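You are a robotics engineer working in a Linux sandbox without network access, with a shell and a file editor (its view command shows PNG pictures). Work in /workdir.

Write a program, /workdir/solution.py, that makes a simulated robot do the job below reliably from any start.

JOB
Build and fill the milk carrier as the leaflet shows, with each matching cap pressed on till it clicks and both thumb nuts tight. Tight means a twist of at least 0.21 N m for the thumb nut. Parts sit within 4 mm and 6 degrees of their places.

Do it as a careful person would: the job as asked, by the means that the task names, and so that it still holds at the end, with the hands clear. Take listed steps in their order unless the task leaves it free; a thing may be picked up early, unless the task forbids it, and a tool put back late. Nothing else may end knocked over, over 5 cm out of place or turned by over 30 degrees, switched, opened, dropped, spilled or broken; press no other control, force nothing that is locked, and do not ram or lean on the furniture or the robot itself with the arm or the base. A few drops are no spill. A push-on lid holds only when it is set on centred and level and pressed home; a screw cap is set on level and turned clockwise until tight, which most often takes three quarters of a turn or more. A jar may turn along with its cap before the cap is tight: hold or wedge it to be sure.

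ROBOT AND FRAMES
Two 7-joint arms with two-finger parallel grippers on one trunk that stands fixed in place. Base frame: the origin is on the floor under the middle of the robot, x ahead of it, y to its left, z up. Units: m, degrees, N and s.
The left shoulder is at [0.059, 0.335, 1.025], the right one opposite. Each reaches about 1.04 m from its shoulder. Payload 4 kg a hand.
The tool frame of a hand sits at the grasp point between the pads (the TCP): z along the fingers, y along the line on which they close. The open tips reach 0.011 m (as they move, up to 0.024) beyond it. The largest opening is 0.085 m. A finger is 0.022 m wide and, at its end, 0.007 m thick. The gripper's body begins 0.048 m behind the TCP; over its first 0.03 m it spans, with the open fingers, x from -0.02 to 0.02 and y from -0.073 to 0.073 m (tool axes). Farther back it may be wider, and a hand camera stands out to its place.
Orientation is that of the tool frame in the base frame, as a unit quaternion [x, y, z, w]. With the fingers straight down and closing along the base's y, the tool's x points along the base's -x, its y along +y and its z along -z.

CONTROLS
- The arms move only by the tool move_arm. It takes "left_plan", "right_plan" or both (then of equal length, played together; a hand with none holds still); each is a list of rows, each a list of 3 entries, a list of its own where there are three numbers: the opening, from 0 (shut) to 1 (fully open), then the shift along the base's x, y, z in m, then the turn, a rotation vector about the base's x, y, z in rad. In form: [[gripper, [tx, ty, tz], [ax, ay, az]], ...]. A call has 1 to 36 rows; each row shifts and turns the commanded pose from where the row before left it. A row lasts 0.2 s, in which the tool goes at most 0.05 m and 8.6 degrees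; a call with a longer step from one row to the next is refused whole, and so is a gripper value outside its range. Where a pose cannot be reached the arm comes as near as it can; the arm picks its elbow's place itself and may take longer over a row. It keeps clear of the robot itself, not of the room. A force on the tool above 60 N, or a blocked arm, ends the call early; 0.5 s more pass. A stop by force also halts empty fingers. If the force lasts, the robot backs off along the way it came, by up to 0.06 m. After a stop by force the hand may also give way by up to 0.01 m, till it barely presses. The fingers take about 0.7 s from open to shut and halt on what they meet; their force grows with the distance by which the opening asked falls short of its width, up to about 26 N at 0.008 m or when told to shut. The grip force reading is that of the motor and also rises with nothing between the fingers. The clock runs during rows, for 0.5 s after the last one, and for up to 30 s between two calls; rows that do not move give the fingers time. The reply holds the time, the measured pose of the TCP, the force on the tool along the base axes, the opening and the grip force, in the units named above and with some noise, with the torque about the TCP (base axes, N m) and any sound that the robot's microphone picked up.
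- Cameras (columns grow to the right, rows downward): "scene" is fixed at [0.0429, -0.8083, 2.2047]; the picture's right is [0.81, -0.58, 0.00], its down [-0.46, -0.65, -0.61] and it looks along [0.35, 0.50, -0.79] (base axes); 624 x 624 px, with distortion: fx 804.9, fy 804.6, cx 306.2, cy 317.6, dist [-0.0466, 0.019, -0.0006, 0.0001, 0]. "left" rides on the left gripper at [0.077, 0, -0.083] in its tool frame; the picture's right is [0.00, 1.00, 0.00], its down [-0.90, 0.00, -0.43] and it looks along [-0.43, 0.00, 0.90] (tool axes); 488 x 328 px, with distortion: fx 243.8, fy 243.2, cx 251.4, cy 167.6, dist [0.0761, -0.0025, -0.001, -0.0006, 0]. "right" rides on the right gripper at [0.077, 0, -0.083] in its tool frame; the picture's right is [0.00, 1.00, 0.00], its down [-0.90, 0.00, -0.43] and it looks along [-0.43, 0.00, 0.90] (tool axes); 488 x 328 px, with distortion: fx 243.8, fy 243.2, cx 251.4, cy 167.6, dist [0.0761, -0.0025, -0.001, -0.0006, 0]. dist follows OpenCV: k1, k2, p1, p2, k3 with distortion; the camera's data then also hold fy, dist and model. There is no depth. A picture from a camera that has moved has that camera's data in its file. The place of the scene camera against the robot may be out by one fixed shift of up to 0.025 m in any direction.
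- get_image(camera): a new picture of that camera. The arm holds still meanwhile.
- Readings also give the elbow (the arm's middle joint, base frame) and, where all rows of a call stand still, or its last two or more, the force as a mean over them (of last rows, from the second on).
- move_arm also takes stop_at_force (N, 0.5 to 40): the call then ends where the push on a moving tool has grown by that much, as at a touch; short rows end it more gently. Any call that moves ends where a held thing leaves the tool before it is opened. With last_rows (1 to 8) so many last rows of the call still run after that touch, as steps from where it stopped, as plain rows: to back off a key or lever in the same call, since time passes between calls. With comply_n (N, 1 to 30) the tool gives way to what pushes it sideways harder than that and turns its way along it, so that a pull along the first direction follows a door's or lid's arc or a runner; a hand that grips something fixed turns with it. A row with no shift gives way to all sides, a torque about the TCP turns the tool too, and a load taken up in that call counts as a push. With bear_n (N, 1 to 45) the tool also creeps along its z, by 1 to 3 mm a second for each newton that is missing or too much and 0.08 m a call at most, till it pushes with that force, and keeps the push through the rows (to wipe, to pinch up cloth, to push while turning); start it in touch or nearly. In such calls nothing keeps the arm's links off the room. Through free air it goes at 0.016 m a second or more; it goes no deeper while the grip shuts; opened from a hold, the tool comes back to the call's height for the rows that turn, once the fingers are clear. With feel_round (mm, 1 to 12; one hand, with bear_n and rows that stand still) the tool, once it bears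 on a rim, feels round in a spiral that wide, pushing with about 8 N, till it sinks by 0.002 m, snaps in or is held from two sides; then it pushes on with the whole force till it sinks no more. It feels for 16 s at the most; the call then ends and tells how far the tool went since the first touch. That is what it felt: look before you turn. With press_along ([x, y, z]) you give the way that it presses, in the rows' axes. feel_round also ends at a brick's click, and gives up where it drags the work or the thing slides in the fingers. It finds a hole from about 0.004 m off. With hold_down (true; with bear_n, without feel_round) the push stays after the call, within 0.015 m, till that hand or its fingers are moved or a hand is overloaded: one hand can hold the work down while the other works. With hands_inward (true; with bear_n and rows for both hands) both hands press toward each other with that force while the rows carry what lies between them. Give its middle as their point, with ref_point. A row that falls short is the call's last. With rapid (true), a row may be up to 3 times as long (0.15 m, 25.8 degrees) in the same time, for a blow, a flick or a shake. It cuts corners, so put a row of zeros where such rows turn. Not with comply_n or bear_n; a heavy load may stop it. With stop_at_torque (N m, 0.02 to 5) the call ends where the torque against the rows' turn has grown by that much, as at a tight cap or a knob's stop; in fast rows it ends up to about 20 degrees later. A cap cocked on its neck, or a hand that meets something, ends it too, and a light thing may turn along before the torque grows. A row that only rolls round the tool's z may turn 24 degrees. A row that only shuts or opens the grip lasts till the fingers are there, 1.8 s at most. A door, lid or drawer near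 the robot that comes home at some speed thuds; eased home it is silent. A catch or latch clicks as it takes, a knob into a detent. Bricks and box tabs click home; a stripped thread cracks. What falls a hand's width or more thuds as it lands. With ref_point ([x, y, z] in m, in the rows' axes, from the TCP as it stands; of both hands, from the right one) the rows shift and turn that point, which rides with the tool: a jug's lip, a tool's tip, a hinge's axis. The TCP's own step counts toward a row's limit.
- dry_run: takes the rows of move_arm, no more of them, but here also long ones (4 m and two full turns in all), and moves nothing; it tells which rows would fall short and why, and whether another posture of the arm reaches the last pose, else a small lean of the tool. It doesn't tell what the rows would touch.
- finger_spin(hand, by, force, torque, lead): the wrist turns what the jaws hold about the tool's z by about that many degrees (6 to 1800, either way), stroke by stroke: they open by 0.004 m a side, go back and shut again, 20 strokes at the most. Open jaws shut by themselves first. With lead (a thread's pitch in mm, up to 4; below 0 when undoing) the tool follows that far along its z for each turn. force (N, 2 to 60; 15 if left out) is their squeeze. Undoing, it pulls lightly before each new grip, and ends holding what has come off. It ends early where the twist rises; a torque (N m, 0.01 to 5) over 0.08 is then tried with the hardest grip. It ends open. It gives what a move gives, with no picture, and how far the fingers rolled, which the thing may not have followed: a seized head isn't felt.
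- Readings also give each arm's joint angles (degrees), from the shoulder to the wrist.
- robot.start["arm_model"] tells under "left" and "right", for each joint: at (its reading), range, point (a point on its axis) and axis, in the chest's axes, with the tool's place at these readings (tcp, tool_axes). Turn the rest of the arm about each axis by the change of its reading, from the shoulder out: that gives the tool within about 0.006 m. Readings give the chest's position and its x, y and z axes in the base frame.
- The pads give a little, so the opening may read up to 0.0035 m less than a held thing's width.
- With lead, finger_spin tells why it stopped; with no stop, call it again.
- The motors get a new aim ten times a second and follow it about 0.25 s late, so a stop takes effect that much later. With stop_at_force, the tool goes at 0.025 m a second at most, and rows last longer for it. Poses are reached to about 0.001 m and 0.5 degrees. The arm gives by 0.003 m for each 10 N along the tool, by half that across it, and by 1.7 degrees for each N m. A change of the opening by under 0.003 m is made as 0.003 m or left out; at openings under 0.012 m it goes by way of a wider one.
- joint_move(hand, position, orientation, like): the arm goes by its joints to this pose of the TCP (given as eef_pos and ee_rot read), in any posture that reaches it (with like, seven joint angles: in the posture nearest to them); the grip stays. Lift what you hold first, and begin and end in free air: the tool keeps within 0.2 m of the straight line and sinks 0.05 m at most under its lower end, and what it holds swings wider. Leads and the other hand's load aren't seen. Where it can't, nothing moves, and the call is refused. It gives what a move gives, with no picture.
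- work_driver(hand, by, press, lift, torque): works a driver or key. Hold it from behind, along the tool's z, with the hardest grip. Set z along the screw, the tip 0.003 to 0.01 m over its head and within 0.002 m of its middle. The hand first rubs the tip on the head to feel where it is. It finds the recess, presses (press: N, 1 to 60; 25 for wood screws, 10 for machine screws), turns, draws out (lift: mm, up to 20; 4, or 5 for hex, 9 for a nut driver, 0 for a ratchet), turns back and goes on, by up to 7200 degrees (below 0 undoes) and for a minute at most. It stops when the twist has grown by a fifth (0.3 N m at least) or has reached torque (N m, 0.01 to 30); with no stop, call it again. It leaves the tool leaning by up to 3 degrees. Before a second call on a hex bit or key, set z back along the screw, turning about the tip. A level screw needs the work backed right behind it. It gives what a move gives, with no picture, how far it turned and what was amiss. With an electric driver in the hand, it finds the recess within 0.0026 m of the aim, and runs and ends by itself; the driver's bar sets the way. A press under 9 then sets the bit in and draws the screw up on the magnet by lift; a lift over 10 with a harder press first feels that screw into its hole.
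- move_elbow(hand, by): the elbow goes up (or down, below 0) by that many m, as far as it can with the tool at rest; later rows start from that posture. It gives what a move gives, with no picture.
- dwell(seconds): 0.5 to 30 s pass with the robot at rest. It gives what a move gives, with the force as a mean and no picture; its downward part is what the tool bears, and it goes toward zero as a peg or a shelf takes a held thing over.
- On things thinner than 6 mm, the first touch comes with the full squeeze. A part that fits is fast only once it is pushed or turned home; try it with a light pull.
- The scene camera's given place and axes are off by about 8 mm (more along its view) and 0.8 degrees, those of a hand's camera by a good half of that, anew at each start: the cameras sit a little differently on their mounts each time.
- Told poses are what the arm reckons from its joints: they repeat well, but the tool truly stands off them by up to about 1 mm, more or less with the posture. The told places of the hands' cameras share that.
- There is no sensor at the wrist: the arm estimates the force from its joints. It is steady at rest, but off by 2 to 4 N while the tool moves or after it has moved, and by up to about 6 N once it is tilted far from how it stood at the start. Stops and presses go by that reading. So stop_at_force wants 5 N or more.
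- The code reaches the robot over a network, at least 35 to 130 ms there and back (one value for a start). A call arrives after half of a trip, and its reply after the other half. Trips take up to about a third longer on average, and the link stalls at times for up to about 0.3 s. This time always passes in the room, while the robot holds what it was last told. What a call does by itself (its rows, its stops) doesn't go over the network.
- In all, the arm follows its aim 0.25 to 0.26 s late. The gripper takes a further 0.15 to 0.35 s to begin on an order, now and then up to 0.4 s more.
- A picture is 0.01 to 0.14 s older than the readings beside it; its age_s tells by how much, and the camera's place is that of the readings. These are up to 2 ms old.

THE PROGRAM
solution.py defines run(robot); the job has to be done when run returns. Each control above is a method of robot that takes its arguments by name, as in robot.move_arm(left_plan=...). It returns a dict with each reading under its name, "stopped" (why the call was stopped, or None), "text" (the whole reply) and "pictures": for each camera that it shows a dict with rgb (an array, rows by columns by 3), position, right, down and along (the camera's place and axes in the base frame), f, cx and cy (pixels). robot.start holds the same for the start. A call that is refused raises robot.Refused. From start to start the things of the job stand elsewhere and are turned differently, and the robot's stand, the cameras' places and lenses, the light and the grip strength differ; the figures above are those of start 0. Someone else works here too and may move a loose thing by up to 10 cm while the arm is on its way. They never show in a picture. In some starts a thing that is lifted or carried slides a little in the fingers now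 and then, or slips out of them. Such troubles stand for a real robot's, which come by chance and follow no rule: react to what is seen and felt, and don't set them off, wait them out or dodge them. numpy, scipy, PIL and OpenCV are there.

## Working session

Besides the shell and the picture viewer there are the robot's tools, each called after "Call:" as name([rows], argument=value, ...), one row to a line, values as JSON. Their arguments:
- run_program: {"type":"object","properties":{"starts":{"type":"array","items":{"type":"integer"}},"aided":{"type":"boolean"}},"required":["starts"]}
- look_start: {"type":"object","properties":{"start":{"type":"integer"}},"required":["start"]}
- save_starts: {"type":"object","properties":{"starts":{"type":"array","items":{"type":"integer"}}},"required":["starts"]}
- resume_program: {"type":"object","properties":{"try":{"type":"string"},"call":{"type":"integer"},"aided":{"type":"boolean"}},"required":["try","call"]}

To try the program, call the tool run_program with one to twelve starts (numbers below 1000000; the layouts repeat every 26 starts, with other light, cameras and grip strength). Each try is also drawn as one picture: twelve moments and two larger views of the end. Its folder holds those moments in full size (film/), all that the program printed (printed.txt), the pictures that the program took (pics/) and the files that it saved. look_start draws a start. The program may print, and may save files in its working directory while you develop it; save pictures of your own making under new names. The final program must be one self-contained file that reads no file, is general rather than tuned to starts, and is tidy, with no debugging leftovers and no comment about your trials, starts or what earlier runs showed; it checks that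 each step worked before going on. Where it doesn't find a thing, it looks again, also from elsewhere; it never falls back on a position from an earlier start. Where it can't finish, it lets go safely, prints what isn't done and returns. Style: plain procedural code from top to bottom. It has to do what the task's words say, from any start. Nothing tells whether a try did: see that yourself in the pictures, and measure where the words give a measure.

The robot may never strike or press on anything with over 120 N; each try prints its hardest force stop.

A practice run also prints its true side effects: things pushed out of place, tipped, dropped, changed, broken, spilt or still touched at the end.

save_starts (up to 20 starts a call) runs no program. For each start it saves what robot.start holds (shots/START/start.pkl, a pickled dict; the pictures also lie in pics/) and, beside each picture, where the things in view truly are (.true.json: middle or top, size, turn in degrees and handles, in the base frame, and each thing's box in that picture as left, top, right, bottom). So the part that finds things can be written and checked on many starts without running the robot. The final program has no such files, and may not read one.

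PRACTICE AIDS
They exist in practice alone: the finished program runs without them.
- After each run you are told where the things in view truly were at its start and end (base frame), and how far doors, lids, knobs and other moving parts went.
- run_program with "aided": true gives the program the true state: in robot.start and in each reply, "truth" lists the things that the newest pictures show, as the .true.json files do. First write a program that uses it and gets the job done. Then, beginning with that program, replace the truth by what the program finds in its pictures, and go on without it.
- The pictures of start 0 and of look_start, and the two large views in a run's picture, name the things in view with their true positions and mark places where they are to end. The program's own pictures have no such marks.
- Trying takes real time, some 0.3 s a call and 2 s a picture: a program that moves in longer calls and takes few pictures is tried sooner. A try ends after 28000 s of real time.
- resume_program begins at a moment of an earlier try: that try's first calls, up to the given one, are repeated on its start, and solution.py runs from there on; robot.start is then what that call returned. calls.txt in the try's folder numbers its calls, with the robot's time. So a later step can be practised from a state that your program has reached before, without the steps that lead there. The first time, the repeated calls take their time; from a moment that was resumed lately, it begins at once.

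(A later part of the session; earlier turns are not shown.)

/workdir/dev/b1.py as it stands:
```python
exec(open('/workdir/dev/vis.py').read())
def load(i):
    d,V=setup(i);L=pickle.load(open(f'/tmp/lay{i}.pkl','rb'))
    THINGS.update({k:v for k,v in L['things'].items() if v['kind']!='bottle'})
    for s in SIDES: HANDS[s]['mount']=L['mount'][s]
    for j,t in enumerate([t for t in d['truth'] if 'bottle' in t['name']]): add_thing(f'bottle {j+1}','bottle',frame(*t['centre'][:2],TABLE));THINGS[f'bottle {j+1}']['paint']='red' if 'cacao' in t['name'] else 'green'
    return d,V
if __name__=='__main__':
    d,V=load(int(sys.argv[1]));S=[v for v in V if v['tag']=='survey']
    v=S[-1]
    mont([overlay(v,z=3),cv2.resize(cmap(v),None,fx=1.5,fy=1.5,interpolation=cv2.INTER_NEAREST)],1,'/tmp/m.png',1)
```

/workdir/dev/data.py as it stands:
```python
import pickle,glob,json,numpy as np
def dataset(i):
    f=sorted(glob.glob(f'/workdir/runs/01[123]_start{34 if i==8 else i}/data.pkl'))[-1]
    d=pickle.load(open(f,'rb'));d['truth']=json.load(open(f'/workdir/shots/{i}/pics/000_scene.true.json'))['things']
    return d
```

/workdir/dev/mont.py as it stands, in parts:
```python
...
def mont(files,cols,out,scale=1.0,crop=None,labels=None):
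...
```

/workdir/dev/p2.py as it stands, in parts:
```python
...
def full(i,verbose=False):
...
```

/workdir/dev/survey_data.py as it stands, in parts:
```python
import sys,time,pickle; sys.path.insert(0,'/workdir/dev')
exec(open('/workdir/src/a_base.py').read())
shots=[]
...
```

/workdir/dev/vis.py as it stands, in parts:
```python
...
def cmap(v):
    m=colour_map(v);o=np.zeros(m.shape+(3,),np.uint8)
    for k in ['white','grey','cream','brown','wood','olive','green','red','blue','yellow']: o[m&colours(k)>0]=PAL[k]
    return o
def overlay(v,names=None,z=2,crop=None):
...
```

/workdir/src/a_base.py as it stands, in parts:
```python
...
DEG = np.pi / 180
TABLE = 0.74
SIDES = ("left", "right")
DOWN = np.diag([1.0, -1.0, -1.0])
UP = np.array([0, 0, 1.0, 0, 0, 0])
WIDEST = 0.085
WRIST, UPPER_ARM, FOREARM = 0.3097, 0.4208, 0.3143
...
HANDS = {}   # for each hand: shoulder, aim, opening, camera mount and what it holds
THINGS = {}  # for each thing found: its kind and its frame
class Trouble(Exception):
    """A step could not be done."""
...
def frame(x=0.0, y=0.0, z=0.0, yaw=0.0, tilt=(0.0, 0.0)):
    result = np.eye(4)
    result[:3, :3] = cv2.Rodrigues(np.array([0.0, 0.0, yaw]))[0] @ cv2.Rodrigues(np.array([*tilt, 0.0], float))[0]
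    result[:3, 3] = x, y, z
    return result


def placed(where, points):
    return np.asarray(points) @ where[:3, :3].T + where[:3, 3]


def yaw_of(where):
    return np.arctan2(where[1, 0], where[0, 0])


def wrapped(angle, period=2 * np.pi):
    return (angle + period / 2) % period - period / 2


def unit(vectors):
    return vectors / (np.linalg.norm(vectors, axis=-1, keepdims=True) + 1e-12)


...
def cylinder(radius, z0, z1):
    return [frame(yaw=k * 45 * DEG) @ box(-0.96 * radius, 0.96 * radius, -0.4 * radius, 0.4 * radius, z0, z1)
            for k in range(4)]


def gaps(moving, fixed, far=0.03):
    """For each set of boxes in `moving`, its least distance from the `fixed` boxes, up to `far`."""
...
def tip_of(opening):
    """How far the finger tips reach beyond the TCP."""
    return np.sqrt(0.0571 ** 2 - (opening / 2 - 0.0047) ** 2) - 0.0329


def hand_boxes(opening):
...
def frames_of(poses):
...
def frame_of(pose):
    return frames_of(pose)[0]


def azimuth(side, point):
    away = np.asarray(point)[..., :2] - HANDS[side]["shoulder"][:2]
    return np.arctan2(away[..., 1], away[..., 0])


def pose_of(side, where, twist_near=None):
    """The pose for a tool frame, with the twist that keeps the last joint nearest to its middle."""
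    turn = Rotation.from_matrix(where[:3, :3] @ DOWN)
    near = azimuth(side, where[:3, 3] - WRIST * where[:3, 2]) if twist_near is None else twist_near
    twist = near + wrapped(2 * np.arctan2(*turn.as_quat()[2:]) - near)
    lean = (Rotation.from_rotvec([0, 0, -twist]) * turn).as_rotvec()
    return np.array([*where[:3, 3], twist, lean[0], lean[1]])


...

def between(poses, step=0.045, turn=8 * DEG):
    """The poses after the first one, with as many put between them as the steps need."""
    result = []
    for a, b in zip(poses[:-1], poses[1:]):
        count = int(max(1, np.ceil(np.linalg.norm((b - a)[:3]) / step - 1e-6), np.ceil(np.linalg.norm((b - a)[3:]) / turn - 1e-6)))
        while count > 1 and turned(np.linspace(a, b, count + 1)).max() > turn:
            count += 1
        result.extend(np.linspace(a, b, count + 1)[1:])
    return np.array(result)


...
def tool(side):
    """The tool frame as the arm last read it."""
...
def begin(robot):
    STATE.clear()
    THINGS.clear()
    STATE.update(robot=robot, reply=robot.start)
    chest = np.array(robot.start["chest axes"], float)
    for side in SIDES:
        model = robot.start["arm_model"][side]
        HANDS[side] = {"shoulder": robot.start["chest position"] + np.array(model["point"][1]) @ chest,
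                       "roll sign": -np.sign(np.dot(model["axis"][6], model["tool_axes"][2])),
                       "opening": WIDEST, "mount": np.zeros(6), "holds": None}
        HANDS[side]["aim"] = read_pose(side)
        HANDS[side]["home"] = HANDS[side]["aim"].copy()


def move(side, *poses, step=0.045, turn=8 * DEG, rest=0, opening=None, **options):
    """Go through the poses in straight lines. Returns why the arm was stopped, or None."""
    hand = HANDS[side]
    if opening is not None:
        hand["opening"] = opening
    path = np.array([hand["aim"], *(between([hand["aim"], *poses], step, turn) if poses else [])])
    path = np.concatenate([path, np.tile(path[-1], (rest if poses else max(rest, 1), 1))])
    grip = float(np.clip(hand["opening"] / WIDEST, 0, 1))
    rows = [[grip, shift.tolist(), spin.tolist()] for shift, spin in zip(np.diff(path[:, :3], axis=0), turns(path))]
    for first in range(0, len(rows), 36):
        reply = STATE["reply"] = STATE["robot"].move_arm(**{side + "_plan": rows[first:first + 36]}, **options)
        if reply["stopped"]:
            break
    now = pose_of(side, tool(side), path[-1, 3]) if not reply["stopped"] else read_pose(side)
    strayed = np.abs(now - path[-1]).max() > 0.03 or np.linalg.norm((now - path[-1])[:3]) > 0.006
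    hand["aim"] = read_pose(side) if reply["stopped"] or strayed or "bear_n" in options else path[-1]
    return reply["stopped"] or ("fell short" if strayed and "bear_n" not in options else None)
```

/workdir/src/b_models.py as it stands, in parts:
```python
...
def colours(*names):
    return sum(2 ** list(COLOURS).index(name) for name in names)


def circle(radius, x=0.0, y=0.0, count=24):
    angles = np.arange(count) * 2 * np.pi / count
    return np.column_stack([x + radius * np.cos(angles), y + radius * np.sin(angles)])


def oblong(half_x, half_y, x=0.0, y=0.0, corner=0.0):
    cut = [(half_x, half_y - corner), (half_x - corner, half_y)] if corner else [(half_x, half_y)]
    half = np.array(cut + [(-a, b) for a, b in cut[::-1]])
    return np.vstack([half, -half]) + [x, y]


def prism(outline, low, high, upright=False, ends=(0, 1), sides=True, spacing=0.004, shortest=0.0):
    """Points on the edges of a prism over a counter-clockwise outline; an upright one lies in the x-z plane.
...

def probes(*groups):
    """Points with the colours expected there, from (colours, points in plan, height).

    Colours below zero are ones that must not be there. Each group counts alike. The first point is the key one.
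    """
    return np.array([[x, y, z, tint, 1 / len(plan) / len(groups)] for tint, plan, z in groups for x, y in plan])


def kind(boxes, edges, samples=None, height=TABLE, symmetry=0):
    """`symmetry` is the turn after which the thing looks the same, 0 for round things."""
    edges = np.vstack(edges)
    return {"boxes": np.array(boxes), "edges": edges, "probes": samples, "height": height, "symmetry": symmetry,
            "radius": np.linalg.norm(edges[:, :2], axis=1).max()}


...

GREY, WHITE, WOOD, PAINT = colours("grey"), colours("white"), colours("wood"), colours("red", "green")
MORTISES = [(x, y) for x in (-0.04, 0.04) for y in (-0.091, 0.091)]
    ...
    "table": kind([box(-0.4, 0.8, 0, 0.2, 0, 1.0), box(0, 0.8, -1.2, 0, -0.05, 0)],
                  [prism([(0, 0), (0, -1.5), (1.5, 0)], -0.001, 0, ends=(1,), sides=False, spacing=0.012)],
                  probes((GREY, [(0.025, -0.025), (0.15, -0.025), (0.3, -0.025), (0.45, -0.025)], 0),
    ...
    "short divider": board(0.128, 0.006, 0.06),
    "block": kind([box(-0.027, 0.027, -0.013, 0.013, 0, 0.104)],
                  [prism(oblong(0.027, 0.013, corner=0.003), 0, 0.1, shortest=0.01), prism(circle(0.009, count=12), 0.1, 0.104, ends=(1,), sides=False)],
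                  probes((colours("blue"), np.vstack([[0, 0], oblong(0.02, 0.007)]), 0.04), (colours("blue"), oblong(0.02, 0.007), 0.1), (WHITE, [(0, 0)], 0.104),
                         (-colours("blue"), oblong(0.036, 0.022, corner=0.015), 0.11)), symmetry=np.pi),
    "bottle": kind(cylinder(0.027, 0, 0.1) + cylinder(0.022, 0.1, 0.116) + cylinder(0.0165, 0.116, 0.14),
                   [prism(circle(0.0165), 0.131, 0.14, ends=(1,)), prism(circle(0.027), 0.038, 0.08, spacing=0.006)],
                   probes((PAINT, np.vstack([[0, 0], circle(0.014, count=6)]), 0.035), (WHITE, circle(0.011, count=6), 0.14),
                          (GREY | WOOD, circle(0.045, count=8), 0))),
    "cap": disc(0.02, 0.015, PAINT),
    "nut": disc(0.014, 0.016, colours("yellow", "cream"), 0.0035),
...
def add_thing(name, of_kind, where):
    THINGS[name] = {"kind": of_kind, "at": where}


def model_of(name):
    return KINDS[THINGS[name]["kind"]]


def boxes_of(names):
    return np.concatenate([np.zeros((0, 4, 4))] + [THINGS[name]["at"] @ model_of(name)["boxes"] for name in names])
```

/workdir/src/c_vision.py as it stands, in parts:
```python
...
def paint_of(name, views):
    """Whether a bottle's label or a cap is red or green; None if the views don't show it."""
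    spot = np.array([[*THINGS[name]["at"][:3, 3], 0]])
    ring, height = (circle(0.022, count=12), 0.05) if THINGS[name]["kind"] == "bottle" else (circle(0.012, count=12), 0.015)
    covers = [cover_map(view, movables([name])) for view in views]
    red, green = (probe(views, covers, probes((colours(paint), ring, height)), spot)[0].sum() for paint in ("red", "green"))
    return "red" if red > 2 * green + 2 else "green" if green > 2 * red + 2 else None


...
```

```bash
cd /workdir; python - <<'E'
s=open('src/b_models.py').read()
a=s.index('    "block": kind(');b=s.index('    "cap": disc')
s=s[:a]+'''    "block": kind([box(-0.027, 0.027, -0.013, 0.013, 0, 0.104)],
                  [prism(oblong(0.0267, 0.0126, corner=0.003), 0.001, 0.099, shortest=0.01), ring(0.0085, 0.104)],
                  probes((BLUE, np.vstack([[0, 0], oblong(0.02, 0.007)]), 0.04), (BLUE, oblong(0.02, 0.007), 0.099), (WHITE, [(0, 0)], 0.104),
                         (-BLUE, oblong(0.036, 0.022, corner=0.015), 0.11)), symmetry=np.pi),
    "bottle": kind(cylinder(0.027, 0, 0.1) + cylinder(0.022, 0.1, 0.116) + cylinder(0.0165, 0.116, 0.14),
                   [ring(0.0166, 0.1396, 36), prism(circle(0.0271), 0.043, 0.084, spacing=0.006), prism(circle(0.0268), 0.001, 0.04, ends=(0,), sides=False)],
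                   probes((WHITE, np.vstack([[0, 0], circle(0.011, count=6)]), 0.14), (-WHITE, circle(0.022, count=8), 0.14),
                          (PAINT, circle(0.022, count=8), 0.055), (-GREY, circle(0.015, count=6), 0.065))),
'''+s[b:]
s=s.replace('''def probes(*groups):''','''def ring(radius, height, count=12):
    return prism(circle(radius, count=count), height - 0.005, height, ends=(1,), sides=False)


def probes(*groups):''')
s=s.replace('''GREY, WHITE, WOOD, PAINT = colours("grey"), colours("white"), colours("wood"), colours("red", "green")''','''GREY, WHITE, WOOD, BLUE, PAINT = colours("grey"), colours("white"), colours("wood"), colours("blue"), colours("red", "green")''')
s=s.replace('''[prism([(0, 0), (0, -1.5), (1.5, 0)], -0.001, 0, ends=(1,), sides=False, spacing=0.012)],''','''[prism([(0, 0), (0, -0.8), (0.001, -0.001), (0.5, 0)], -0.001, 0, ends=(1,), sides=False, spacing=0.012)],''')
open('src/b_models.py','w').write(s)
s=open('src/c_vision.py').read()
s=s.replace('''(circle(0.022, count=12), 0.05) if''','''(circle(0.022, count=12), 0.055) if''').replace("ring, height = ","plan, height = ").replace("probes((colours(paint), ring, height))","probes((colours(paint), plan, height))")
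open('src/c_vision.py','w').write(s)
E
cd dev; export OMP_NUM_THREADS=1; (python p2.py q 0 1 2 3 4 5 6 7 8 9 10 11 12 > /tmp/a.txt &  python p2.py q 13 14 15 16 17 18 19 20 21 22 23 24 25 > /tmp/b.txt; wait); cat /tmp/a.txt /tmp/b.txt
```

```text
0 [] [0.7, 0.8, 1.1, 1.5, 0.9, 0.7, 0.2, 0.3, 0.9, 0.6, 1.3, 0.8, 1.3, 0.6, 0.7, 0.4] floor in table [ 0.213 -0.563] -0.2 23
1 [] [0.4, 0.6, 0.4, 0.8, 0.5, 0.6, 0.4, 0.9, 1.1, 0.5, 0.7, 0.9, 1.1, 1.6, 0.4, 0.6] floor in table [ 0.23  -0.542] -0.1 21
2 [] [0.6, 0.4, 0.4, 0.9, 0.7, 0.4, 0.7, 0.7, 0.8, 0.8, 0.8, 1.1, 0.3, 0.4, 0.7, 0.3] floor in table [ 0.225 -0.561] 0.0 22
3 ['paint cap'] [0.4, 0.2, 0.5, 0.9, 1.0, 0.7, 1.0, 0.7, 0.8, 1.1, 0.4, 0.7, 0.2, 0.1, 1.1, 0.3] floor in table [ 0.233 -0.588] 0.1 21
4 [] [0.2, 0.6, 0.3, 0.2, 0.8, 0.6, 0.5, 0.5, 0.8, 0.2, 0.3, 0.6, 0.3, 0.2, 0.4, 0.3] floor in table [ 0.219 -0.581] -0.0 23
5 [] [0.9, 0.9, 0.5, 0.8, 0.5, 0.6, 0.2, 0.6, 1.5, 0.4, 3.4, 0.5, 0.5, 1.2, 0.2, 0.5] floor in table [ 0.213 -0.564] -0.1 24
6 ['bottle', 'paint bottle'] [0.9, 1.1, 1.2, 0.5, 0.6, 1.5, 0.3, 0.4, 0.7, 1.2, 1.0, 0.2, 0.2, 104.0, 0.8, 1.1] floor in table [ 0.219 -0.574] -0.1 23
7 [] [0.6, 1.7, 1.3, 1.3, 0.9, 0.4, 0.5, 0.7, 0.1, 1.5, 0.4, 0.6, 0.3, 0.3, 0.5, 0.5] floor in table [ 0.225 -0.56 ] -0.2 23
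8 [] [0.7, 1.3, 1.5, 1.6, 0.8, 0.7, 0.8, 0.9, 1.1, 0.5, 0.2, 0.7, 0.5, 0.3, 0.8, 1.0] floor in table [ 0.219 -0.561] -45.0 25
9 ['bottle', 'paint bottle'] [0.6, 0.9, 0.8, 0.4, 0.2, 0.5, 0.1, 0.2, 0.9, 0.7, 0.5, 0.4, 144.5, 154.5, 0.9, 0.4] floor in table [ 0.205 -0.593] -0.0 26
10 [] [0.3, 0.5, 0.7, 0.6, 1.3, 0.2, 0.5, 0.7, 0.4, 0.4, 1.0, 0.2, 0.3, 1.0, 0.0, 0.2] floor in table [ 0.219 -0.561] -0.0 23
11 [] [1.6, 1.4, 2.2, 1.9, 1.0, 1.7, 1.8, 1.3, 1.8, 0.8, 2.2, 2.1, 1.2, 2.3, 1.9, 1.8] floor in table [ 0.203 -0.551] -0.2 24
12 [] [0.9, 1.4, 0.9, 1.6, 0.8, 1.7, 0.9, 1.3, 1.6, 1.8, 0.9, 1.1, 1.0, 1.8, 1.4, 0.5] floor in table [ 0.219 -0.577] -45.1 25
13 [] [0.3, 0.6, 0.6, 0.1, 0.8, 0.2, 0.8, 0.1, 0.3, 0.2, 0.7, 0.6, 0.4, 0.4, 0.8, 1.1] floor in table [ 0.226 -0.561] 0.0 22
14 [] [1.4, 0.3, 0.3, 1.8, 0.9, 1.8, 1.5, 1.1, 1.5, 2.3, 0.6, 1.0, 1.5, 2.0, 1.5, 1.3] floor in table [ 0.209 -0.572] 0.0 24
15 ['bottle', 'paint bottle'] [0.4, 0.3, 0.8, 0.6, 0.4, 0.3, 0.6, 0.5, 0.4, 0.3, 0.1, 0.8, 138.6, 0.7, 0.6, 0.5] floor in table [ 0.219 -0.56 ] 45.0 20
16 [] [0.7, 1.1, 0.9, 0.3, 1.4, 0.6, 0.5, 0.5, 0.5, 0.4, 1.1, 0.9, 1.3, 0.2, 1.2, 0.5] floor in table [ 0.219 -0.561] 0.0 23
17 [] [0.2, 0.4, 0.9, 0.7, 0.7, 0.6, 0.6, 0.8, 3.2, 0.3, 1.5, 0.9, 0.9, 0.8, 1.0, 0.9] floor in table [ 0.193 -0.565] 0.0 23
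18 [] [1.0, 1.6, 1.1, 0.1, 0.3, 0.3, 0.3, 0.4, 0.4, 1.5, 0.7, 1.0, 1.2, 0.3, 0.3, 0.7] floor in table [ 0.184 -0.578] -0.0 25
19 [] [1.3, 0.5, 0.8, 1.0, 1.1, 0.8, 1.4, 1.0, 0.7, 1.2, 1.2, 1.4, 1.4, 0.4, 1.6, 1.1] floor in table [ 0.221 -0.577] -45.0 26
20 [] [0.5, 1.3, 0.8, 0.7, 0.3, 0.2, 0.5, 0.1, 0.2, 0.9, 0.4, 0.2, 0.2, 0.6, 0.8, 0.7] floor in table [ 0.219 -0.561] 0.0 24
21 [] [0.9, 1.2, 0.8, 0.9, 0.8, 1.1, 0.8, 0.5, 1.2, 1.3, 1.0, 0.5, 1.4, 0.9, 0.7, 1.2] floor in table [ 0.236 -0.582] -0.0 22
22 [] [0.4, 1.1, 1.2, 2.1, 2.3, 1.7, 1.2, 1.4, 0.9, 2.5, 0.6, 0.7, 1.3, 1.0, 1.2, 1.7] floor in table [ 0.21  -0.571] -45.1 28
23 [] [0.6, 1.6, 0.3, 2.1, 1.3, 1.4, 0.9, 1.2, 0.1, 0.9, 0.7, 1.0, 0.2, 0.6, 0.9, 0.1] floor in table [ 0.234 -0.578] -45.0 25
24 [] [0.6, 0.6, 0.5, 0.4, 0.7, 0.6, 0.5, 0.7, 0.7, 0.7, 0.5, 1.4, 0.7, 1.2, 1.1, 1.2] floor in table [ 0.222 -0.58 ] 0.0 24
25 [] [0.7, 1.0, 0.7, 0.6, 0.2, 0.5, 0.6, 0.7, 0.9, 0.9, 0.7, 0.4, 0.3, 0.4, 0.8, 0.6] floor in table [ 0.217 -0.555] -45.0 25
```

```bash
cd /workdir/dev; export OMP_NUM_THREADS=1; for i in 6 9 15; do python p2.py v $i | grep -E "bottle"; python - <<E
from data import *
print([t['centre'][:2] for t in dataset($i)['truth'] if 'bottle' in t['name']])
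E
done; cat > b4.py <<'E'
from b1 import *
ims=[]
for i in (6,9,15):
    d,V=load(i);S=[v for v in V if v['tag']=='survey'];ims+=[overlay(S[-1],[n for n in THINGS if 'bottle' in n],z=1),cmap(S[-1])]
mont(ims,2,'/tmp/m.png',1)
E
python b4.py
```

```text
    bottle [ 0.6884 -0.2158] 0 0.79 0.86 0
    bottle [ 0.8134 -0.2308] 0 0.76 0.85 0
    bottle [ 0.6784 -0.3208] 0 0.7 0.71 0
    bottle [ 0.5884 -0.3558] 0 0.65 0.4 0
    bottle [0.5584 0.2242] 0 0.64 0.12 0
    bottle [ 0.5534 -0.3408] 0 0.62 0.16 0
    bottle [ 1.0634 -0.0208] 0 0.58 0.28 0
    bottle [0.9384 0.0242] 0 0.57 0.26 0
    bottle [0.6034 0.2292] 0 0.57 0.2 0
    bottle [0.6034 0.1942] 0 0.56 0.19 0
6 ['bottle', 'paint bottle'] [0.9, 1.1, 1.2, 0.5, 0.6, 1.5, 0.3, 0.4, 0.7, 1.2, 1.0, 0.2, 0.2, 104.0, 0.8, 1.1] floor in table [ 0.219 -0.574] -0.1 25
[[0.815, -0.23], [0.675, -0.321], [0.686, -0.215], [0.578, -0.359]]
    bottle [ 0.6796 -0.2372] 0 0.81 0.93 0
    bottle [ 0.7946 -0.2122] 0 0.74 0.96 0
    bottle [ 0.9796 -0.0472] 0 0.65 0.51 0
    bottle [ 0.5846 -0.3522] 0 0.63 0.43 0
    bottle [ 0.5546 -0.3372] 0 0.59 0.36 0
    bottle [ 0.9796 -0.0222] 0 0.58 0.48 0
    bottle [0.5546 0.2078] 0 0.57 0.15 0
    bottle [ 0.9496 -0.0272] 0 0.56 0.33 0
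    bottle [ 0.5996 -0.2522] 0 0.55 0.17 0
    bottle [0.9246 0.1078] 0 0.55 0.23 0
9 ['bottle', 'paint bottle'] [0.6, 0.9, 0.8, 0.4, 0.2, 0.5, 0.1, 0.2, 0.9, 0.7, 0.5, 0.4, 144.5, 154.5, 0.9, 0.4] floor in table [ 0.205 -0.593] -0.0 26
[[0.797, -0.215], [0.681, -0.239], [0.928, -0.277], [0.572, -0.349]]
    bottle [0.9343 0.2108] 0 0.85 0.91 0
    bottle [0.8693 0.3958] 0 0.77 0.89 0
    bottle [0.7343 0.2058] 0 0.68 0.88 0
    bottle [0.7293 0.9358] 0 0.66 0.12 0
    bottle [0.7643 0.9258] 0 0.63 0.2 0
    bottle [0.9493 0.4608] 0 0.62 0.43 0
    bottle [0.9243 0.4808] 0 0.62 0.5 0
    bottle [0.7943 0.0708] 0 0.62 0.28 0
    bottle [0.7943 0.9008] 0 0.6 0.24 0
    bottle [0.9443 0.7258] 0 0.6 0.33 0
    bottle [0.7343 0.8758] 0 0.59 0.1 0
    bottle [0.7693 0.8558] 0 0.58 0.14 0
15 ['bottle', 'paint bottle'] [0.4, 0.3, 0.8, 0.6, 0.4, 0.3, 0.6, 0.5, 0.4, 0.3, 0.1, 0.8, 138.6, 0.7, 0.6, 0.5] floor in table [ 0.219 -0.56 ] 45.0 21
[[0.743, 0.2], [0.937, 0.211], [0.782, 0.067], [0.873, 0.394]]
```

View /tmp/m.png

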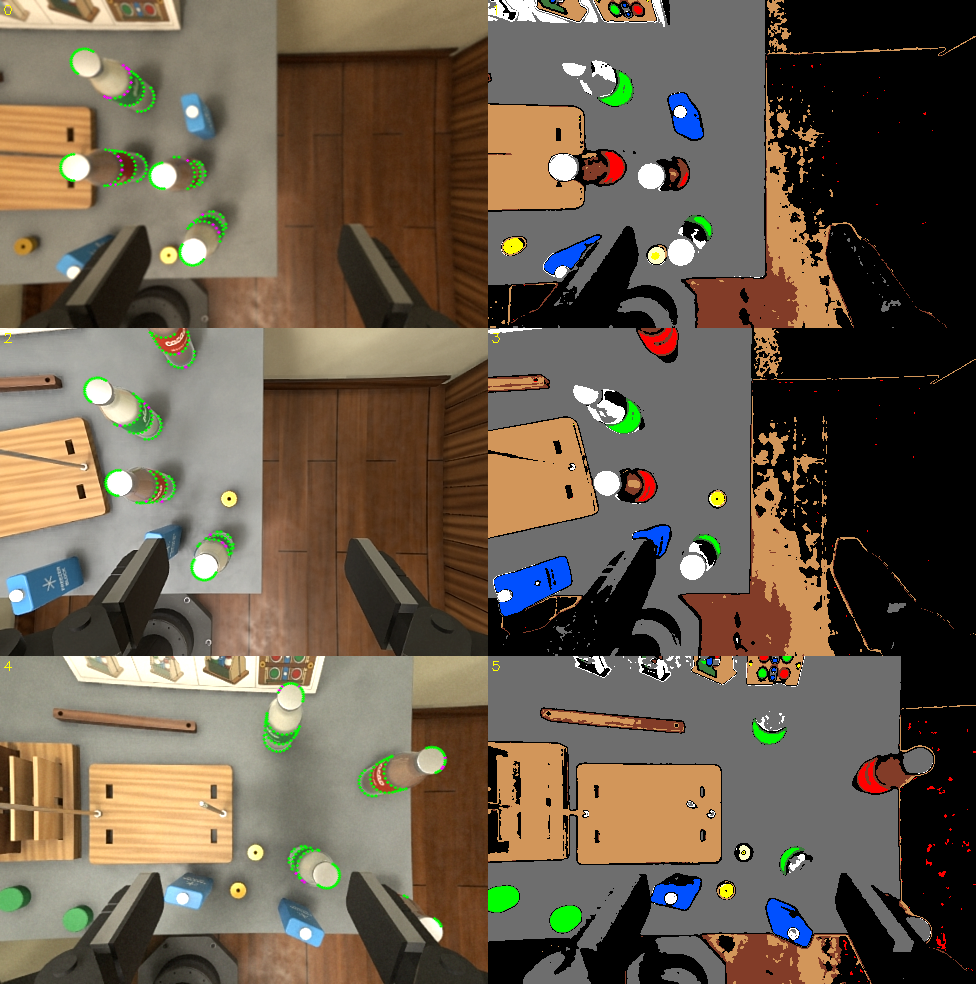

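```bash
cd /workdir; python - <<'E'
s=open('src/a_base.py').read()
a=s.index('def pose_of(');b=s.index('def between(')
s=s[:a]+'''def poses_of(side, frames, twist_near=None):
    """The poses for tool frames, with the twist that keeps the last joint nearest to its middle."""
    frames = np.reshape(frames, (-1, 4, 4))
    turn = Rotation.from_matrix(frames[:, :3, :3] @ DOWN)
    near = azimuth(side, frames[:, :3, 3] - WRIST * frames[:, :3, 2]) if twist_near is None else twist_near
    twist = near + wrapped(2 * np.arctan2(*turn.as_quat().T[2:]) - near)
    lean = (Rotation.from_rotvec(-twist[:, None] * [0, 0, 1]) * turn).as_rotvec()
    return np.column_stack([frames[:, :3, 3], twist, lean[:, :2]])


def pose_of(side, where, twist_near=None):
    return poses_of(side, where, twist_near)[0]


def limits(side, poses):
    """With the elbow on top, the margins of the wrist's distance from the shoulder, of its bend and of its roll."""
    poses = np.atleast_2d(poses)
    frames = frames_of(poses)
    across, along = frames[:, :3, 0], frames[:, :3, 2]
    wrist = frames[:, :3, 3] - WRIST * along
    line = wrist - HANDS[side]["shoulder"]
    distance = np.linalg.norm(line, axis=1)
    line = unit(line)
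    cosine = np.clip((distance ** 2 + FOREARM ** 2 - UPPER_ARM ** 2) / (2 * distance * FOREARM), -1, 1)[:, None]
    forearm = cosine * line - np.sqrt(1 - cosine ** 2) * unit([0, 0, 1] - line * line[:, 2:])
    bend = np.arccos(np.clip((forearm * along).sum(1), -1, 1))
    rough = poses[:, 3] - azimuth(side, wrist)
    roll = rough + wrapped(np.arctan2((np.cross(across, forearm) * along).sum(1), (across * forearm).sum(1)) - rough)
    return np.array([0.727 - distance, distance - 0.35, 0.2 * (113 * DEG - bend), 0.2 * (bend - 18 * DEG), 0.2 * (167 * DEG - np.abs(roll))])


def reach(side, poses):
    """How far inside the arm's easy reach the poses lie; below zero they lie outside it."""
    return limits(side, poses).min(0)


'''+s[b:]
s=s.replace('''"opening": WIDEST, "mount": np.zeros(6), "holds": None}''','''"opening": WIDEST, "mount": np.zeros(6), "holds": None, "grip": np.eye(4)}''')
s=s.replace('''    return reply["stopped"] or ("fell short"''','''    if hand["holds"]:
        THINGS[hand["holds"]]["at"] = tool(side) @ hand["grip"]
    return reply["stopped"] or ("fell short"''')
open('src/a_base.py','w').write(s)
E
cat > src/d_plan.py <<'E'


# ---------------------------------------------------------------- planning

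# For each kind: its width between the pads, the room left on each side of it, the height of the finger tips on it,
# the places along it and the leans at which it may be held, and how far it is lifted straight up.
LEANS = np.arange(-40, 46, 5)
GRIPS = {"end board": (0.01, 0.005, 0.134, (-0.034, -0.029, 0.029, 0.034), np.arange(-30, 31, 3), 0.024),
         "long divider": (0.012, 0.004, 0.041, (-0.045, -0.036, -0.004, 0, 0.004, 0.036, 0.045), LEANS, 0.022),
         "side board": (0.008, 0.004, 0.05, np.arange(-0.04, 0.041, 0.01), LEANS, 0.022),
         "short divider": (0.006, 0.004, 0.041, (-0.034, -0.028, 0.028, 0.034), LEANS, 0.022),
         "block": (0.026, 0.006, 0.077, (0,), LEANS, 0.012),
         "bottle": (0.033, 0.007, 0.123, (0,), LEANS, 0.012),
         "cap": (0.04, 0.007, 0.003, (0,), LEANS, 0.012),
         "nut": (0.028, 0.007, 0.003, (0,), LEANS, 0.012),
         "bar": (0.017, 0.005, 0.003, np.arange(-0.04, 0.041, 0.02), LEANS, 0.012)}
CRUISE = TABLE + 0.16


def other(side):
    return SIDES[side == "left"]


def obstacles(side, but=()):
    """The boxes of the things that a hand doesn't hold, and of the other hand."""
    idle = HANDS[other(side)]
    return np.concatenate([boxes_of([name for name in THINGS if name not in but and name != HANDS[side]["holds"]]),
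                           frame_of(idle["aim"]) @ hand_boxes(idle["opening"])])


def outline_of(side):
    """The boxes of a hand and of what it holds, in its tool frame."""
    hand = HANDS[side]
    if not hand["holds"]:
        return hand_boxes(hand["opening"])
    return np.concatenate([hand_boxes(GRIPS[THINGS[hand["holds"]]["kind"]][0]), hand["grip"] @ model_of(hand["holds"])["boxes"]])


def room(poses, outline, fixed, far=0.03):
    poses = np.atleast_2d(poses)
    return np.concatenate([[]] + [gaps(frames_of(poses[first:first + 200])[:, None] @ outline, fixed, far) for first in range(0, len(poses), 200)])


def lowest(poses, outline):
    boxes = frames_of(poses)[:, None] @ outline
    return (boxes[..., 2, 3] - np.abs(boxes[..., 2, :3]).sum(-1)).min(1)


def within_reach(side, pose):
    """The pose, leaned and shifted sideways as little as it takes to bring it well within reach."""
    steps = np.diag([0.01, 0.01, 0, 0, 2 * DEG, 2 * DEG])
    for _ in range(60):
        trials = pose + np.vstack([np.zeros(6), steps, -steps])
        best = np.argmax(np.minimum(limits(side, trials) - 0.012, 0).sum(0))
        if best == 0:
            break
        pose = trials[best]
    return pose


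def strain(side, path, outline, fixed):
    """By how much a path leaves the arm's reach or comes nearer to things than its ends make it."""
    poses = np.vstack([path[0], between(path, 0.012, 4 * DEG)])
    free, inside = room(poses, outline, fixed, 0.02), reach(side, poses)
    gone = np.concatenate([[0], np.cumsum(np.linalg.norm(np.diff(poses, axis=0) * [1, 1, 1, 0.05, 0.05, 0.05], axis=1))])
    needed = np.minimum(np.minimum(free[0] + 0.04 * gone, free[-1] + 0.04 * (gone[-1] - gone)), 0.02) - 0.002
    return np.maximum(needed - free, 0) + np.maximum(min(inside[0], inside[-1], 0) - 0.001 - inside, 0)


def route(side, goal):
    """Poses that lead a hand to the goal: up above the loose things, across and down again."""
    start, outline, fixed = HANDS[side]["aim"], outline_of(side), obstacles(side)
    corners = np.array([start, (start + goal) / 2, goal])
    if np.linalg.norm((goal - start)[:2]) < 0.04 or lowest(corners, outline).min() > CRUISE:
        if not strain(side, [start, goal], outline, fixed).any():
            return [goal]
    best, least = None, np.inf
    for height in CRUISE + np.array([0, 0.045, 0.075, 0.11, 0.15]):
        via = corners
        for _ in range(2):
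            via = np.array([within_reach(side, pose + UP * max(0, height - low)) for pose, low in zip(via, lowest(via, outline))])
        cost = strain(side, [start, *via, goal], outline, fixed).sum()
        if cost < least:
            best, least = via, cost
        if cost == 0:
            break
    dice = np.random.default_rng(1)
    for _ in range(400):
        if least == 0:
            break
        via = best + dice.normal(size=(3, 6)) * [0.02, 0.02, 0.02, 0.15, 0.06, 0.06] * dice.choice([0, 0, 0.3, 1, 2.5], (3, 1))
        cost = strain(side, [start, *via, goal], outline, fixed).sum() + np.maximum(CRUISE - 0.005 - lowest(via[1], outline)[0], 0)
        if cost < least:
            best, least = via, cost
    if strain(side, [start, *best, goal], outline, fixed).max() > 0.004:
        raise Trouble("no clear way for the " + side + " hand")
    return [*best, goal]


def grips_of(of_kind, leans=None, slants=(0,)):
    """Tool frames in the thing's own frame, and how awkward each is. A slant is a lean across the pads."""
    width, _, height, places, all_leans, _ = GRIPS[of_kind]
    flips = (0, np.pi) if KINDS[of_kind]["symmetry"] > np.pi else (0,)
    frames, costs = [], []
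    for flip, place, lean, slant in itertools.product(flips, places, (all_leans if leans is None else np.array(leans)) * DEG, np.array(slants) * DEG):
        tips = height + (0.011 if height < 0.01 else 0.004) * abs(np.sin(lean)) + (width / 2 + 0.003) * abs(np.sin(slant))
        frames.append(frame(place, 0, tips, flip, (slant, 0)) @ frame(tilt=(0, -lean)) @ np.diag([1.0, -1, -1, 1]) @ frame(z=-tip_of(width)))
        costs.append(0.006 * abs(lean - 5 * DEG) + 0.04 * abs(place) + 0.02 * abs(slant))
    return np.array(frames), np.array(costs)


def turns_of(of_kind):
    """The turns about the upright after which a thing looks the same."""
    step = KINDS[of_kind]["symmetry"] or 15 * DEG
    return np.array([frame(yaw=yaw) for yaw in np.arange(0, 2 * np.pi - 0.01, step)])


def backed(where, distance):
    """Tool frames drawn back along their fingers."""
    return where @ frame(z=-distance)


def rate(side, name, paths, release):
    """How well a hand can follow each path of tool frames with the thing, and open and draw back at its frame number `release`."""
    width, spare = GRIPS[THINGS[name]["kind"]][:2]
    shape = paths.shape[:-3]
    paths = paths.reshape(-1, *paths.shape[-3:])
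    frames = np.concatenate([paths, paths[:, [release]], backed(paths[:, [release]], 0.02), backed(paths[:, [release]], 0.045)], 1)
    poses = poses_of(side, frames).reshape(len(paths), -1, 6)
    inside = reach(side, poses.reshape(-1, 6)).reshape(len(paths), -1).min(1) - (np.ptp(poses[..., 3], axis=1) > np.pi)
    merit, good, fixed = np.full(len(paths), -np.inf), np.flatnonzero(inside > 0), obstacles(side, [name])
    if len(good):
        free = np.minimum(room(poses[good, :-3].reshape(-1, 6), hand_boxes(width), fixed, 0.01).reshape(len(good), -1).min(1),
                          room(poses[good, -3:].reshape(-1, 6), hand_boxes(width + 2 * spare), fixed, 0.01).reshape(len(good), -1).min(1))
        roll = np.abs(poses[good, 0, 3] - azimuth(side, poses[good, 0]))
        merit[good] = np.where(free > 0.0015, np.minimum(free, 0.007) + 0.25 * np.minimum(inside[good], 0.02) - 0.0006 * roll, -np.inf)
    return merit.reshape(shape)


def plan(name, ways, sides, **choice):
    """The best way to take a thing and lead it along one of the ways, each a list of its frames; None if there is none."""
    of_kind = THINGS[name]["kind"]
    (grips, costs), same = grips_of(of_kind, **choice), turns_of(of_kind)
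    starts = np.array([THINGS[name]["at"], frame(z=GRIPS[of_kind][5]) @ THINGS[name]["at"]]) @ same[:, None]
    ways = np.concatenate([np.array(way) @ same[:, None] for way in ways])
    best = None
    for side in sides:
        taking = rate(side, name, starts @ grips[:, None, None], 0)
        useful = np.flatnonzero(np.isfinite(taking.max(1)))
        if len(useful):
            giving = rate(side, name, ways @ grips[useful, None, None], -1)
            merit = taking[useful].max(1) + giving.max(1) - costs[useful]
            i = np.argmax(merit)
            if merit[i] > (best["merit"] if best else -np.inf):
                turn = same[np.argmax(taking[useful[i]])]
                best = {"merit": merit[i], "side": side, "grip": turn @ grips[useful[i]],
                        "way": ways[np.argmax(giving[i])] @ np.linalg.inv(turn)}
    return best


def ways_to(of_kind, seat):
    """The ways by which a part goes to its seat, as frames on the carrier's floor."""
    if of_kind == "end board":
        return [[seat @ frame(0, 0.02, 0.045), seat @ frame(z=0.019), seat]]
    if of_kind in ("long divider", "side board"):
        inward = frame(-0.45 * seat[0, 3], 0, 0.08)
        return [[inward @ seat @ frame(yaw=yaw), seat @ frame(z=0.074), seat] for yaw in (-28 * DEG, 28 * DEG)]
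    return [[seat @ frame(z={"cap": 0.022, "bar": 0.042, "nut": 0.012}.get(of_kind, 0.077)), seat]]


BOTTLE_SEATS = [(x, y, "red" if x * y > 0 else "green") for x in (0.0355, -0.0355) for y in (0.0505, -0.0505)]
SEATS = {"end board": [frame(0, -0.091), frame(0, 0.091, yaw=np.pi)],
         "long divider": [frame(yaw=90 * DEG)],
         "side board": [frame(x, yaw=90 * DEG) for x in (0.069, -0.069)],
         "short divider": [frame(0, y) for y in (-0.018, 0.018)],
         "block": [frame(x) for x in (0.0355, -0.0355)],
         "bottle": [frame(x, y) for x, y, _ in BOTTLE_SEATS],
         "cap": [frame(x, y, 0.128) for x, y, _ in BOTTLE_SEATS],
         "bar": [frame(z=0.158, yaw=90 * DEG)],
         "nut": [frame(0, y, ROD_TOP - 0.004) for y in (-ROD, ROD)]}
E
cat > dev/feas.py <<'E'
from b1 import *
import copy
def setup2(i):
    d,V=load(i)
    for h in SIDES:
        a=azimuth(h,HANDS[h]['home']);p=HANDS[h]['shoulder']+0.38*np.array([np.cos(a),np.sin(a),0])
        HANDS[h]['aim']=np.array([p[0],p[1],1.1,a,0,-15*DEG])
def desc(p):
    if not p: return '--'
    g=p['grip'];lean=np.arcsin(np.clip(g[2,0],-1,1))/DEG
    return f"{p['side'][0]}{lean:.0f}/{p['merit']*1000:.0f}"
def simulate(i,dx,dy=0,dyaw=0):
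    setup2(i)
    T=THINGS['table']['at'];f=THINGS['floor']['at']
    h=yaw_of(T)
    if dx is not None:
        loc=np.linalg.inv(T)@f
        f=THINGS['floor']['at']=T@frame(dx,loc[1,3]+dy,0.016,dyaw*DEG)
    stash={n:THINGS.pop(n) for n in list(THINGS) if THINGS[n]['kind'] in LOOSE and gaps(boxes_of([n])[None],boxes_of(['floor']))[0]<0.012}
    out=[f'moved {len(stash)} rackgap {gaps(boxes_of(["floor"])[None],boxes_of(["rack"]))[0]*1000:.0f}']
    done=set()
    for k,seats in SEATS.items():
        for seat in seats:
            ways=[[f@w for w in way] for way in ways_to(k,seat)]
            c=[(plan(n,ways,SIDES,**({'leans':[0]} if k=='nut' else {})),n) for n in THINGS if THINGS[n]['kind']==k and n not in done]
            if not c: add_thing(f'x{len(done)}',k,f@seat);done.add(f'x{len(done)}');out.append('?');continue
            p,n=max(c,key=lambda a:a[0]['merit'] if a[0] else -9)
            out.append(desc(p));THINGS[n]['at']=f@seat;done.add(n)
        out.append('|')
    print(i,dx,f[:2,3].round(2),' '.join(out),flush=True)
if __name__=='__main__':
    for i in map(int,sys.argv[2:]):
        for dx in eval(sys.argv[1]):
            t=time.time();simulate(i,*(dx if isinstance(dx,tuple) else (dx,)))
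    print(time.time()-t)
E
cd dev; export OMP_NUM_THREADS=1; (python feas.py "[None,0.16,0.13]" 0 3 6 > /tmp/a.txt & python feas.py "[None]" 8 12 19 22 23 25 15 > /tmp/b.txt; wait); cat /tmp/a.txt /tmp/b.txt
```

```text
0 None [0.7  0.02] moved 0 rackgap 30 l12/22 -- | l10/19 | -- l5/24 | -- -- | r20/22 r10/23 | r25/22 l25/22 r15/23 r10/23 | l10/16 r15/16 r10/16 l10/16 | -- | -- -- |
0 0.16 [0.64 0.02] moved 2 rackgap 30 l6/22 l0/18 | l10/20 | l25/20 l5/24 | -- -- | r10/23 r5/23 | r20/22 r10/23 r10/23 r15/22 | l5/17 r10/16 l5/16 ? | -- | r0/19 ? |
0 0.13 [0.61 0.02] moved 2 rackgap 30 l6/22 l3/21 | l10/20 | l10/23 l5/24 | -- -- | r5/24 r5/23 | r15/23 r5/24 r5/24 r15/22 | l5/17 r10/16 l5/16 ? | -- | r0/19 ? |
3 None [ 0.72 -0.09] moved 0 rackgap 30 l30/14 -- | -- | -- l15/22 | -- -- | r15/22 r5/23 | r25/21 l35/21 r10/23 r5/23 | l20/14 r10/16 r10/16 l20/15 | -- | -- -- |
3 0.16 [ 0.64 -0.09] moved 3 rackgap 30 l21/21 l3/20 | l10/20 | -- l5/24 | -- -- | r5/23 ? | r10/23 r5/23 r5/24 r10/23 | l10/16 r10/16 l0/15 ? | -- | r0/19 ? |
3 0.13 [ 0.61 -0.09] moved 3 rackgap 30 l15/21 l3/21 | l10/21 | l20/17 l5/24 | -- -- | r5/23 ? | r5/23 r5/24 r5/24 r10/23 | l5/17 l15/15 l0/15 ? | -- | r0/19 ? |
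6 None [ 0.7  -0.03] moved 0 rackgap 29 l21/21 l0/18 | -- | -- l5/23 | -- -- | r15/23 r5/23 | r25/22 l30/21 r10/23 r15/22 | l15/16 r10/16 r10/16 r5/16 | -- | -- -- |
6 0.16 [ 0.64 -0.03] moved 3 rackgap 29 l12/22 l3/21 | l10/20 | l20/16 l5/24 | -- -- | r5/24 ? | r15/22 r5/24 r5/24 r15/22 | l5/17 r5/17 l5/16 ? | -- | r0/19 ? |
6 0.13 [ 0.61 -0.03] moved 4 rackgap 29 l6/22 l3/21 | l10/20 | l15/22 l5/24 | -- -- | r5/24 ? | r10/23 r5/24 r5/24 r15/22 | l5/17 l15/15 ? ? | -- | r0/19 ? |
9.406755685806274
8 None [ 0.41 -0.59] moved 0 rackgap 26 r6/22 r3/21 | r10/20 | r5/23 r5/23 | -- -- | r-5/23 r-30/19 | r5/23 r5/23 r5/24 r5/23 | r5/17 r5/17 r5/17 r5/16 | r5/18 | r0/19 -- |
12 None [ 0.44 -0.62] moved 0 rackgap 30 r6/22 r-6/20 | r10/20 | r5/23 r5/23 | -- -- | r5/24 r-5/23 | r5/23 r5/23 r0/23 r-5/22 | r5/17 r5/17 r5/16 r0/16 | -- | r0/19 r0/19 |
19 None [ 0.4 -0.6] moved 0 rackgap 24 r6/22 r3/21 | r10/20 | r5/23 r5/23 | -- -- | r5/23 r5/23 | r5/23 r5/23 r5/23 r-10/22 | r5/16 r5/16 r5/16 r-5/15 | r5/18 | r0/19 -- |
22 None [ 0.43 -0.63] moved 0 rackgap 26 r6/22 r3/21 | r10/20 | r5/23 r5/23 | -- -- | r5/23 r10/22 | r5/23 r5/23 r5/24 r5/23 | r5/16 r5/16 r0/16 r-5/16 | r5/18 | r0/19 r0/18 |
23 None [ 0.4  -0.61] moved 0 rackgap 30 r6/22 r3/21 | r10/20 | r5/23 r5/23 | -- -- | r-15/22 r5/19 | r5/23 r5/23 r5/23 r5/23 | r5/17 r5/16 r5/16 r15/16 | r5/18 | -- -- |
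25 None [ 0.42 -0.58] moved 0 rackgap 15 r6/22 r3/21 | r10/20 | r5/23 r5/23 | -- -- | r5/24 r5/23 | r5/23 r5/23 r5/24 r0/23 | r5/16 r5/17 r0/16 r10/16 | r0/17 | -- -- |
15 None [0.62 0.44] moved 0 rackgap 23 l6/22 l6/21 | l10/20 | l5/24 l5/24 | -- -- | l5/23 l5/23 | l5/24 l15/22 l25/21 l35/20 | l0/16 l-5/16 l-5/15 l0/16 | l5/19 | l0/19 l0/19 |
16.669479608535767
```

```bash
cd /workdir/dev; export OMP_NUM_THREADS=1; cat > f2.py <<'E'
from feas import *
simulate(8,None)
f=THINGS['floor']['at']
for n in list(THINGS):
    if THINGS[n]['kind'] in LOOSE or 'short' in n: THINGS.pop(n)
add_thing('s','short divider',THINGS['rack']['at']@frame(0,-0.068,0.005))
G,c=grips_of('short divider')
for g in G[::3]:
    P=poses_of('right',np.array([THINGS['s']['at']@g,f@SEATS['short divider'][0]@g,backed(f@SEATS['short divider'][0]@g,.03)]))
    print(placed(g,[0,0,.024]).round(3),round(np.arcsin(g[2,0])/DEG),reach('right',P).round(3),room(P,hand_boxes(0.014),obstacles('right',['s'])).round(4),[n for n in THINGS if n!='s' and room(P[1],hand_boxes(.014),boxes_of([n]))[0]<.002])
E
python f2.py
```

```text
8 None [ 0.41 -0.59] moved 0 rackgap 26 r6/22 r3/21 | r10/20 | r5/23 r5/23 | -- -- | r-5/23 r-30/19 | r5/23 r5/23 r5/24 r5/23 | r5/17 r5/17 r5/17 r5/16 | r5/18 | r0/19 -- |
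[-0.034  0.     0.044] -40 [0.053 0.073 0.053] [ 0.0066 -0.0001 -0.0001] ['long divider', 'end board 1']
[-0.034  0.     0.043] -25 [0.127 0.144 0.126] [-0.0042 -0.0001 -0.0001] ['end board 1']
[-0.034  0.     0.042] -10 [0.131 0.111 0.123] [-0.0042 -0.0001 -0.0001] ['end board 1']
[-0.034  0.     0.042] 5 [0.058 0.028 0.035] [ 0.0105 -0.0001 -0.0001] ['end board 1']
[-0.034  0.     0.043] 20 [ 0.003 -0.058 -0.058] [ 0.0126 -0.0001  0.0087] ['side board 2', 'end board 1']
[-0.034  0.     0.043] 35 [-0.023 -0.141 -0.15 ] [ 0.0136 -0.0062 -0.0009] ['side board 2']
[-0.028  0.     0.044] -40 [0.049 0.069 0.049] [ 0.008  -0.0047 -0.0005] ['long divider', 'end board 1']
[-0.028  0.     0.043] -25 [0.124 0.141 0.124] [-0.0042 -0.0001 -0.0001] ['long divider', 'end board 1']
[-0.028  0.     0.042] -10 [0.133 0.115 0.129] [-0.0042 -0.0001 -0.0001] ['end board 1']
[-0.028  0.     0.042] 5 [0.06  0.033 0.04 ] [ 0.0045 -0.0001 -0.0001] ['end board 1']
[-0.028  0.     0.043] 20 [ 0.004 -0.052 -0.052] [ 0.0123 -0.0001  0.0122] ['end board 1']
[-0.028  0.     0.043] 35 [-0.019 -0.136 -0.145] [ 0.0133 -0.0045  0.004 ] ['side board 2']
[0.028 0.    0.044] -40 [-0.     0.032  0.009] [ 0.0116 -0.0081  0.0004] ['side board 1']
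[0.028 0.    0.043] -25 [0.078 0.114 0.096] [ 0.0083 -0.0001  0.011 ] ['end board 1']
[0.028 0.    0.042] -10 [0.149 0.138 0.154] [ 0.0083 -0.0001 -0.0001] ['end board 1']
[0.028 0.    0.042] 5 [0.078 0.053 0.069] [ 0.0032 -0.0001 -0.0001] ['end board 1']
[0.028 0.    0.043] 20 [ 0.011 -0.039 -0.023] [-0.0042 -0.0001 -0.0001] ['end board 1']
[0.028 0.    0.043] 35 [ 0.018 -0.082 -0.093] [-0.0042 -0.0026 -0.0001] ['long divider', 'end board 1']
[0.034 0.    0.044] -40 [-0.008  0.028  0.003] [ 0.0166 -0.0073 -0.0042] ['side board 1']
[0.034 0.    0.043] -25 [0.072 0.111 0.092] [ 0.0085 -0.0011  0.0056] ['side board 1']
[0.034 0.    0.042] -10 [0.144 0.14  0.156] [ 0.0083 -0.0001  0.0047] ['end board 1']
[0.034 0.    0.042] 5 [0.08  0.055 0.071] [ 0.0085 -0.0001 -0.0001] ['end board 1']
[0.034 0.    0.043] 20 [ 0.012 -0.037 -0.021] [-0.0042 -0.0001 -0.0001] ['end board 1']
[0.034 0.    0.043] 35 [ 0.022 -0.076 -0.087] [-0.0042 -0.0001 -0.0001] ['end board 1']
```

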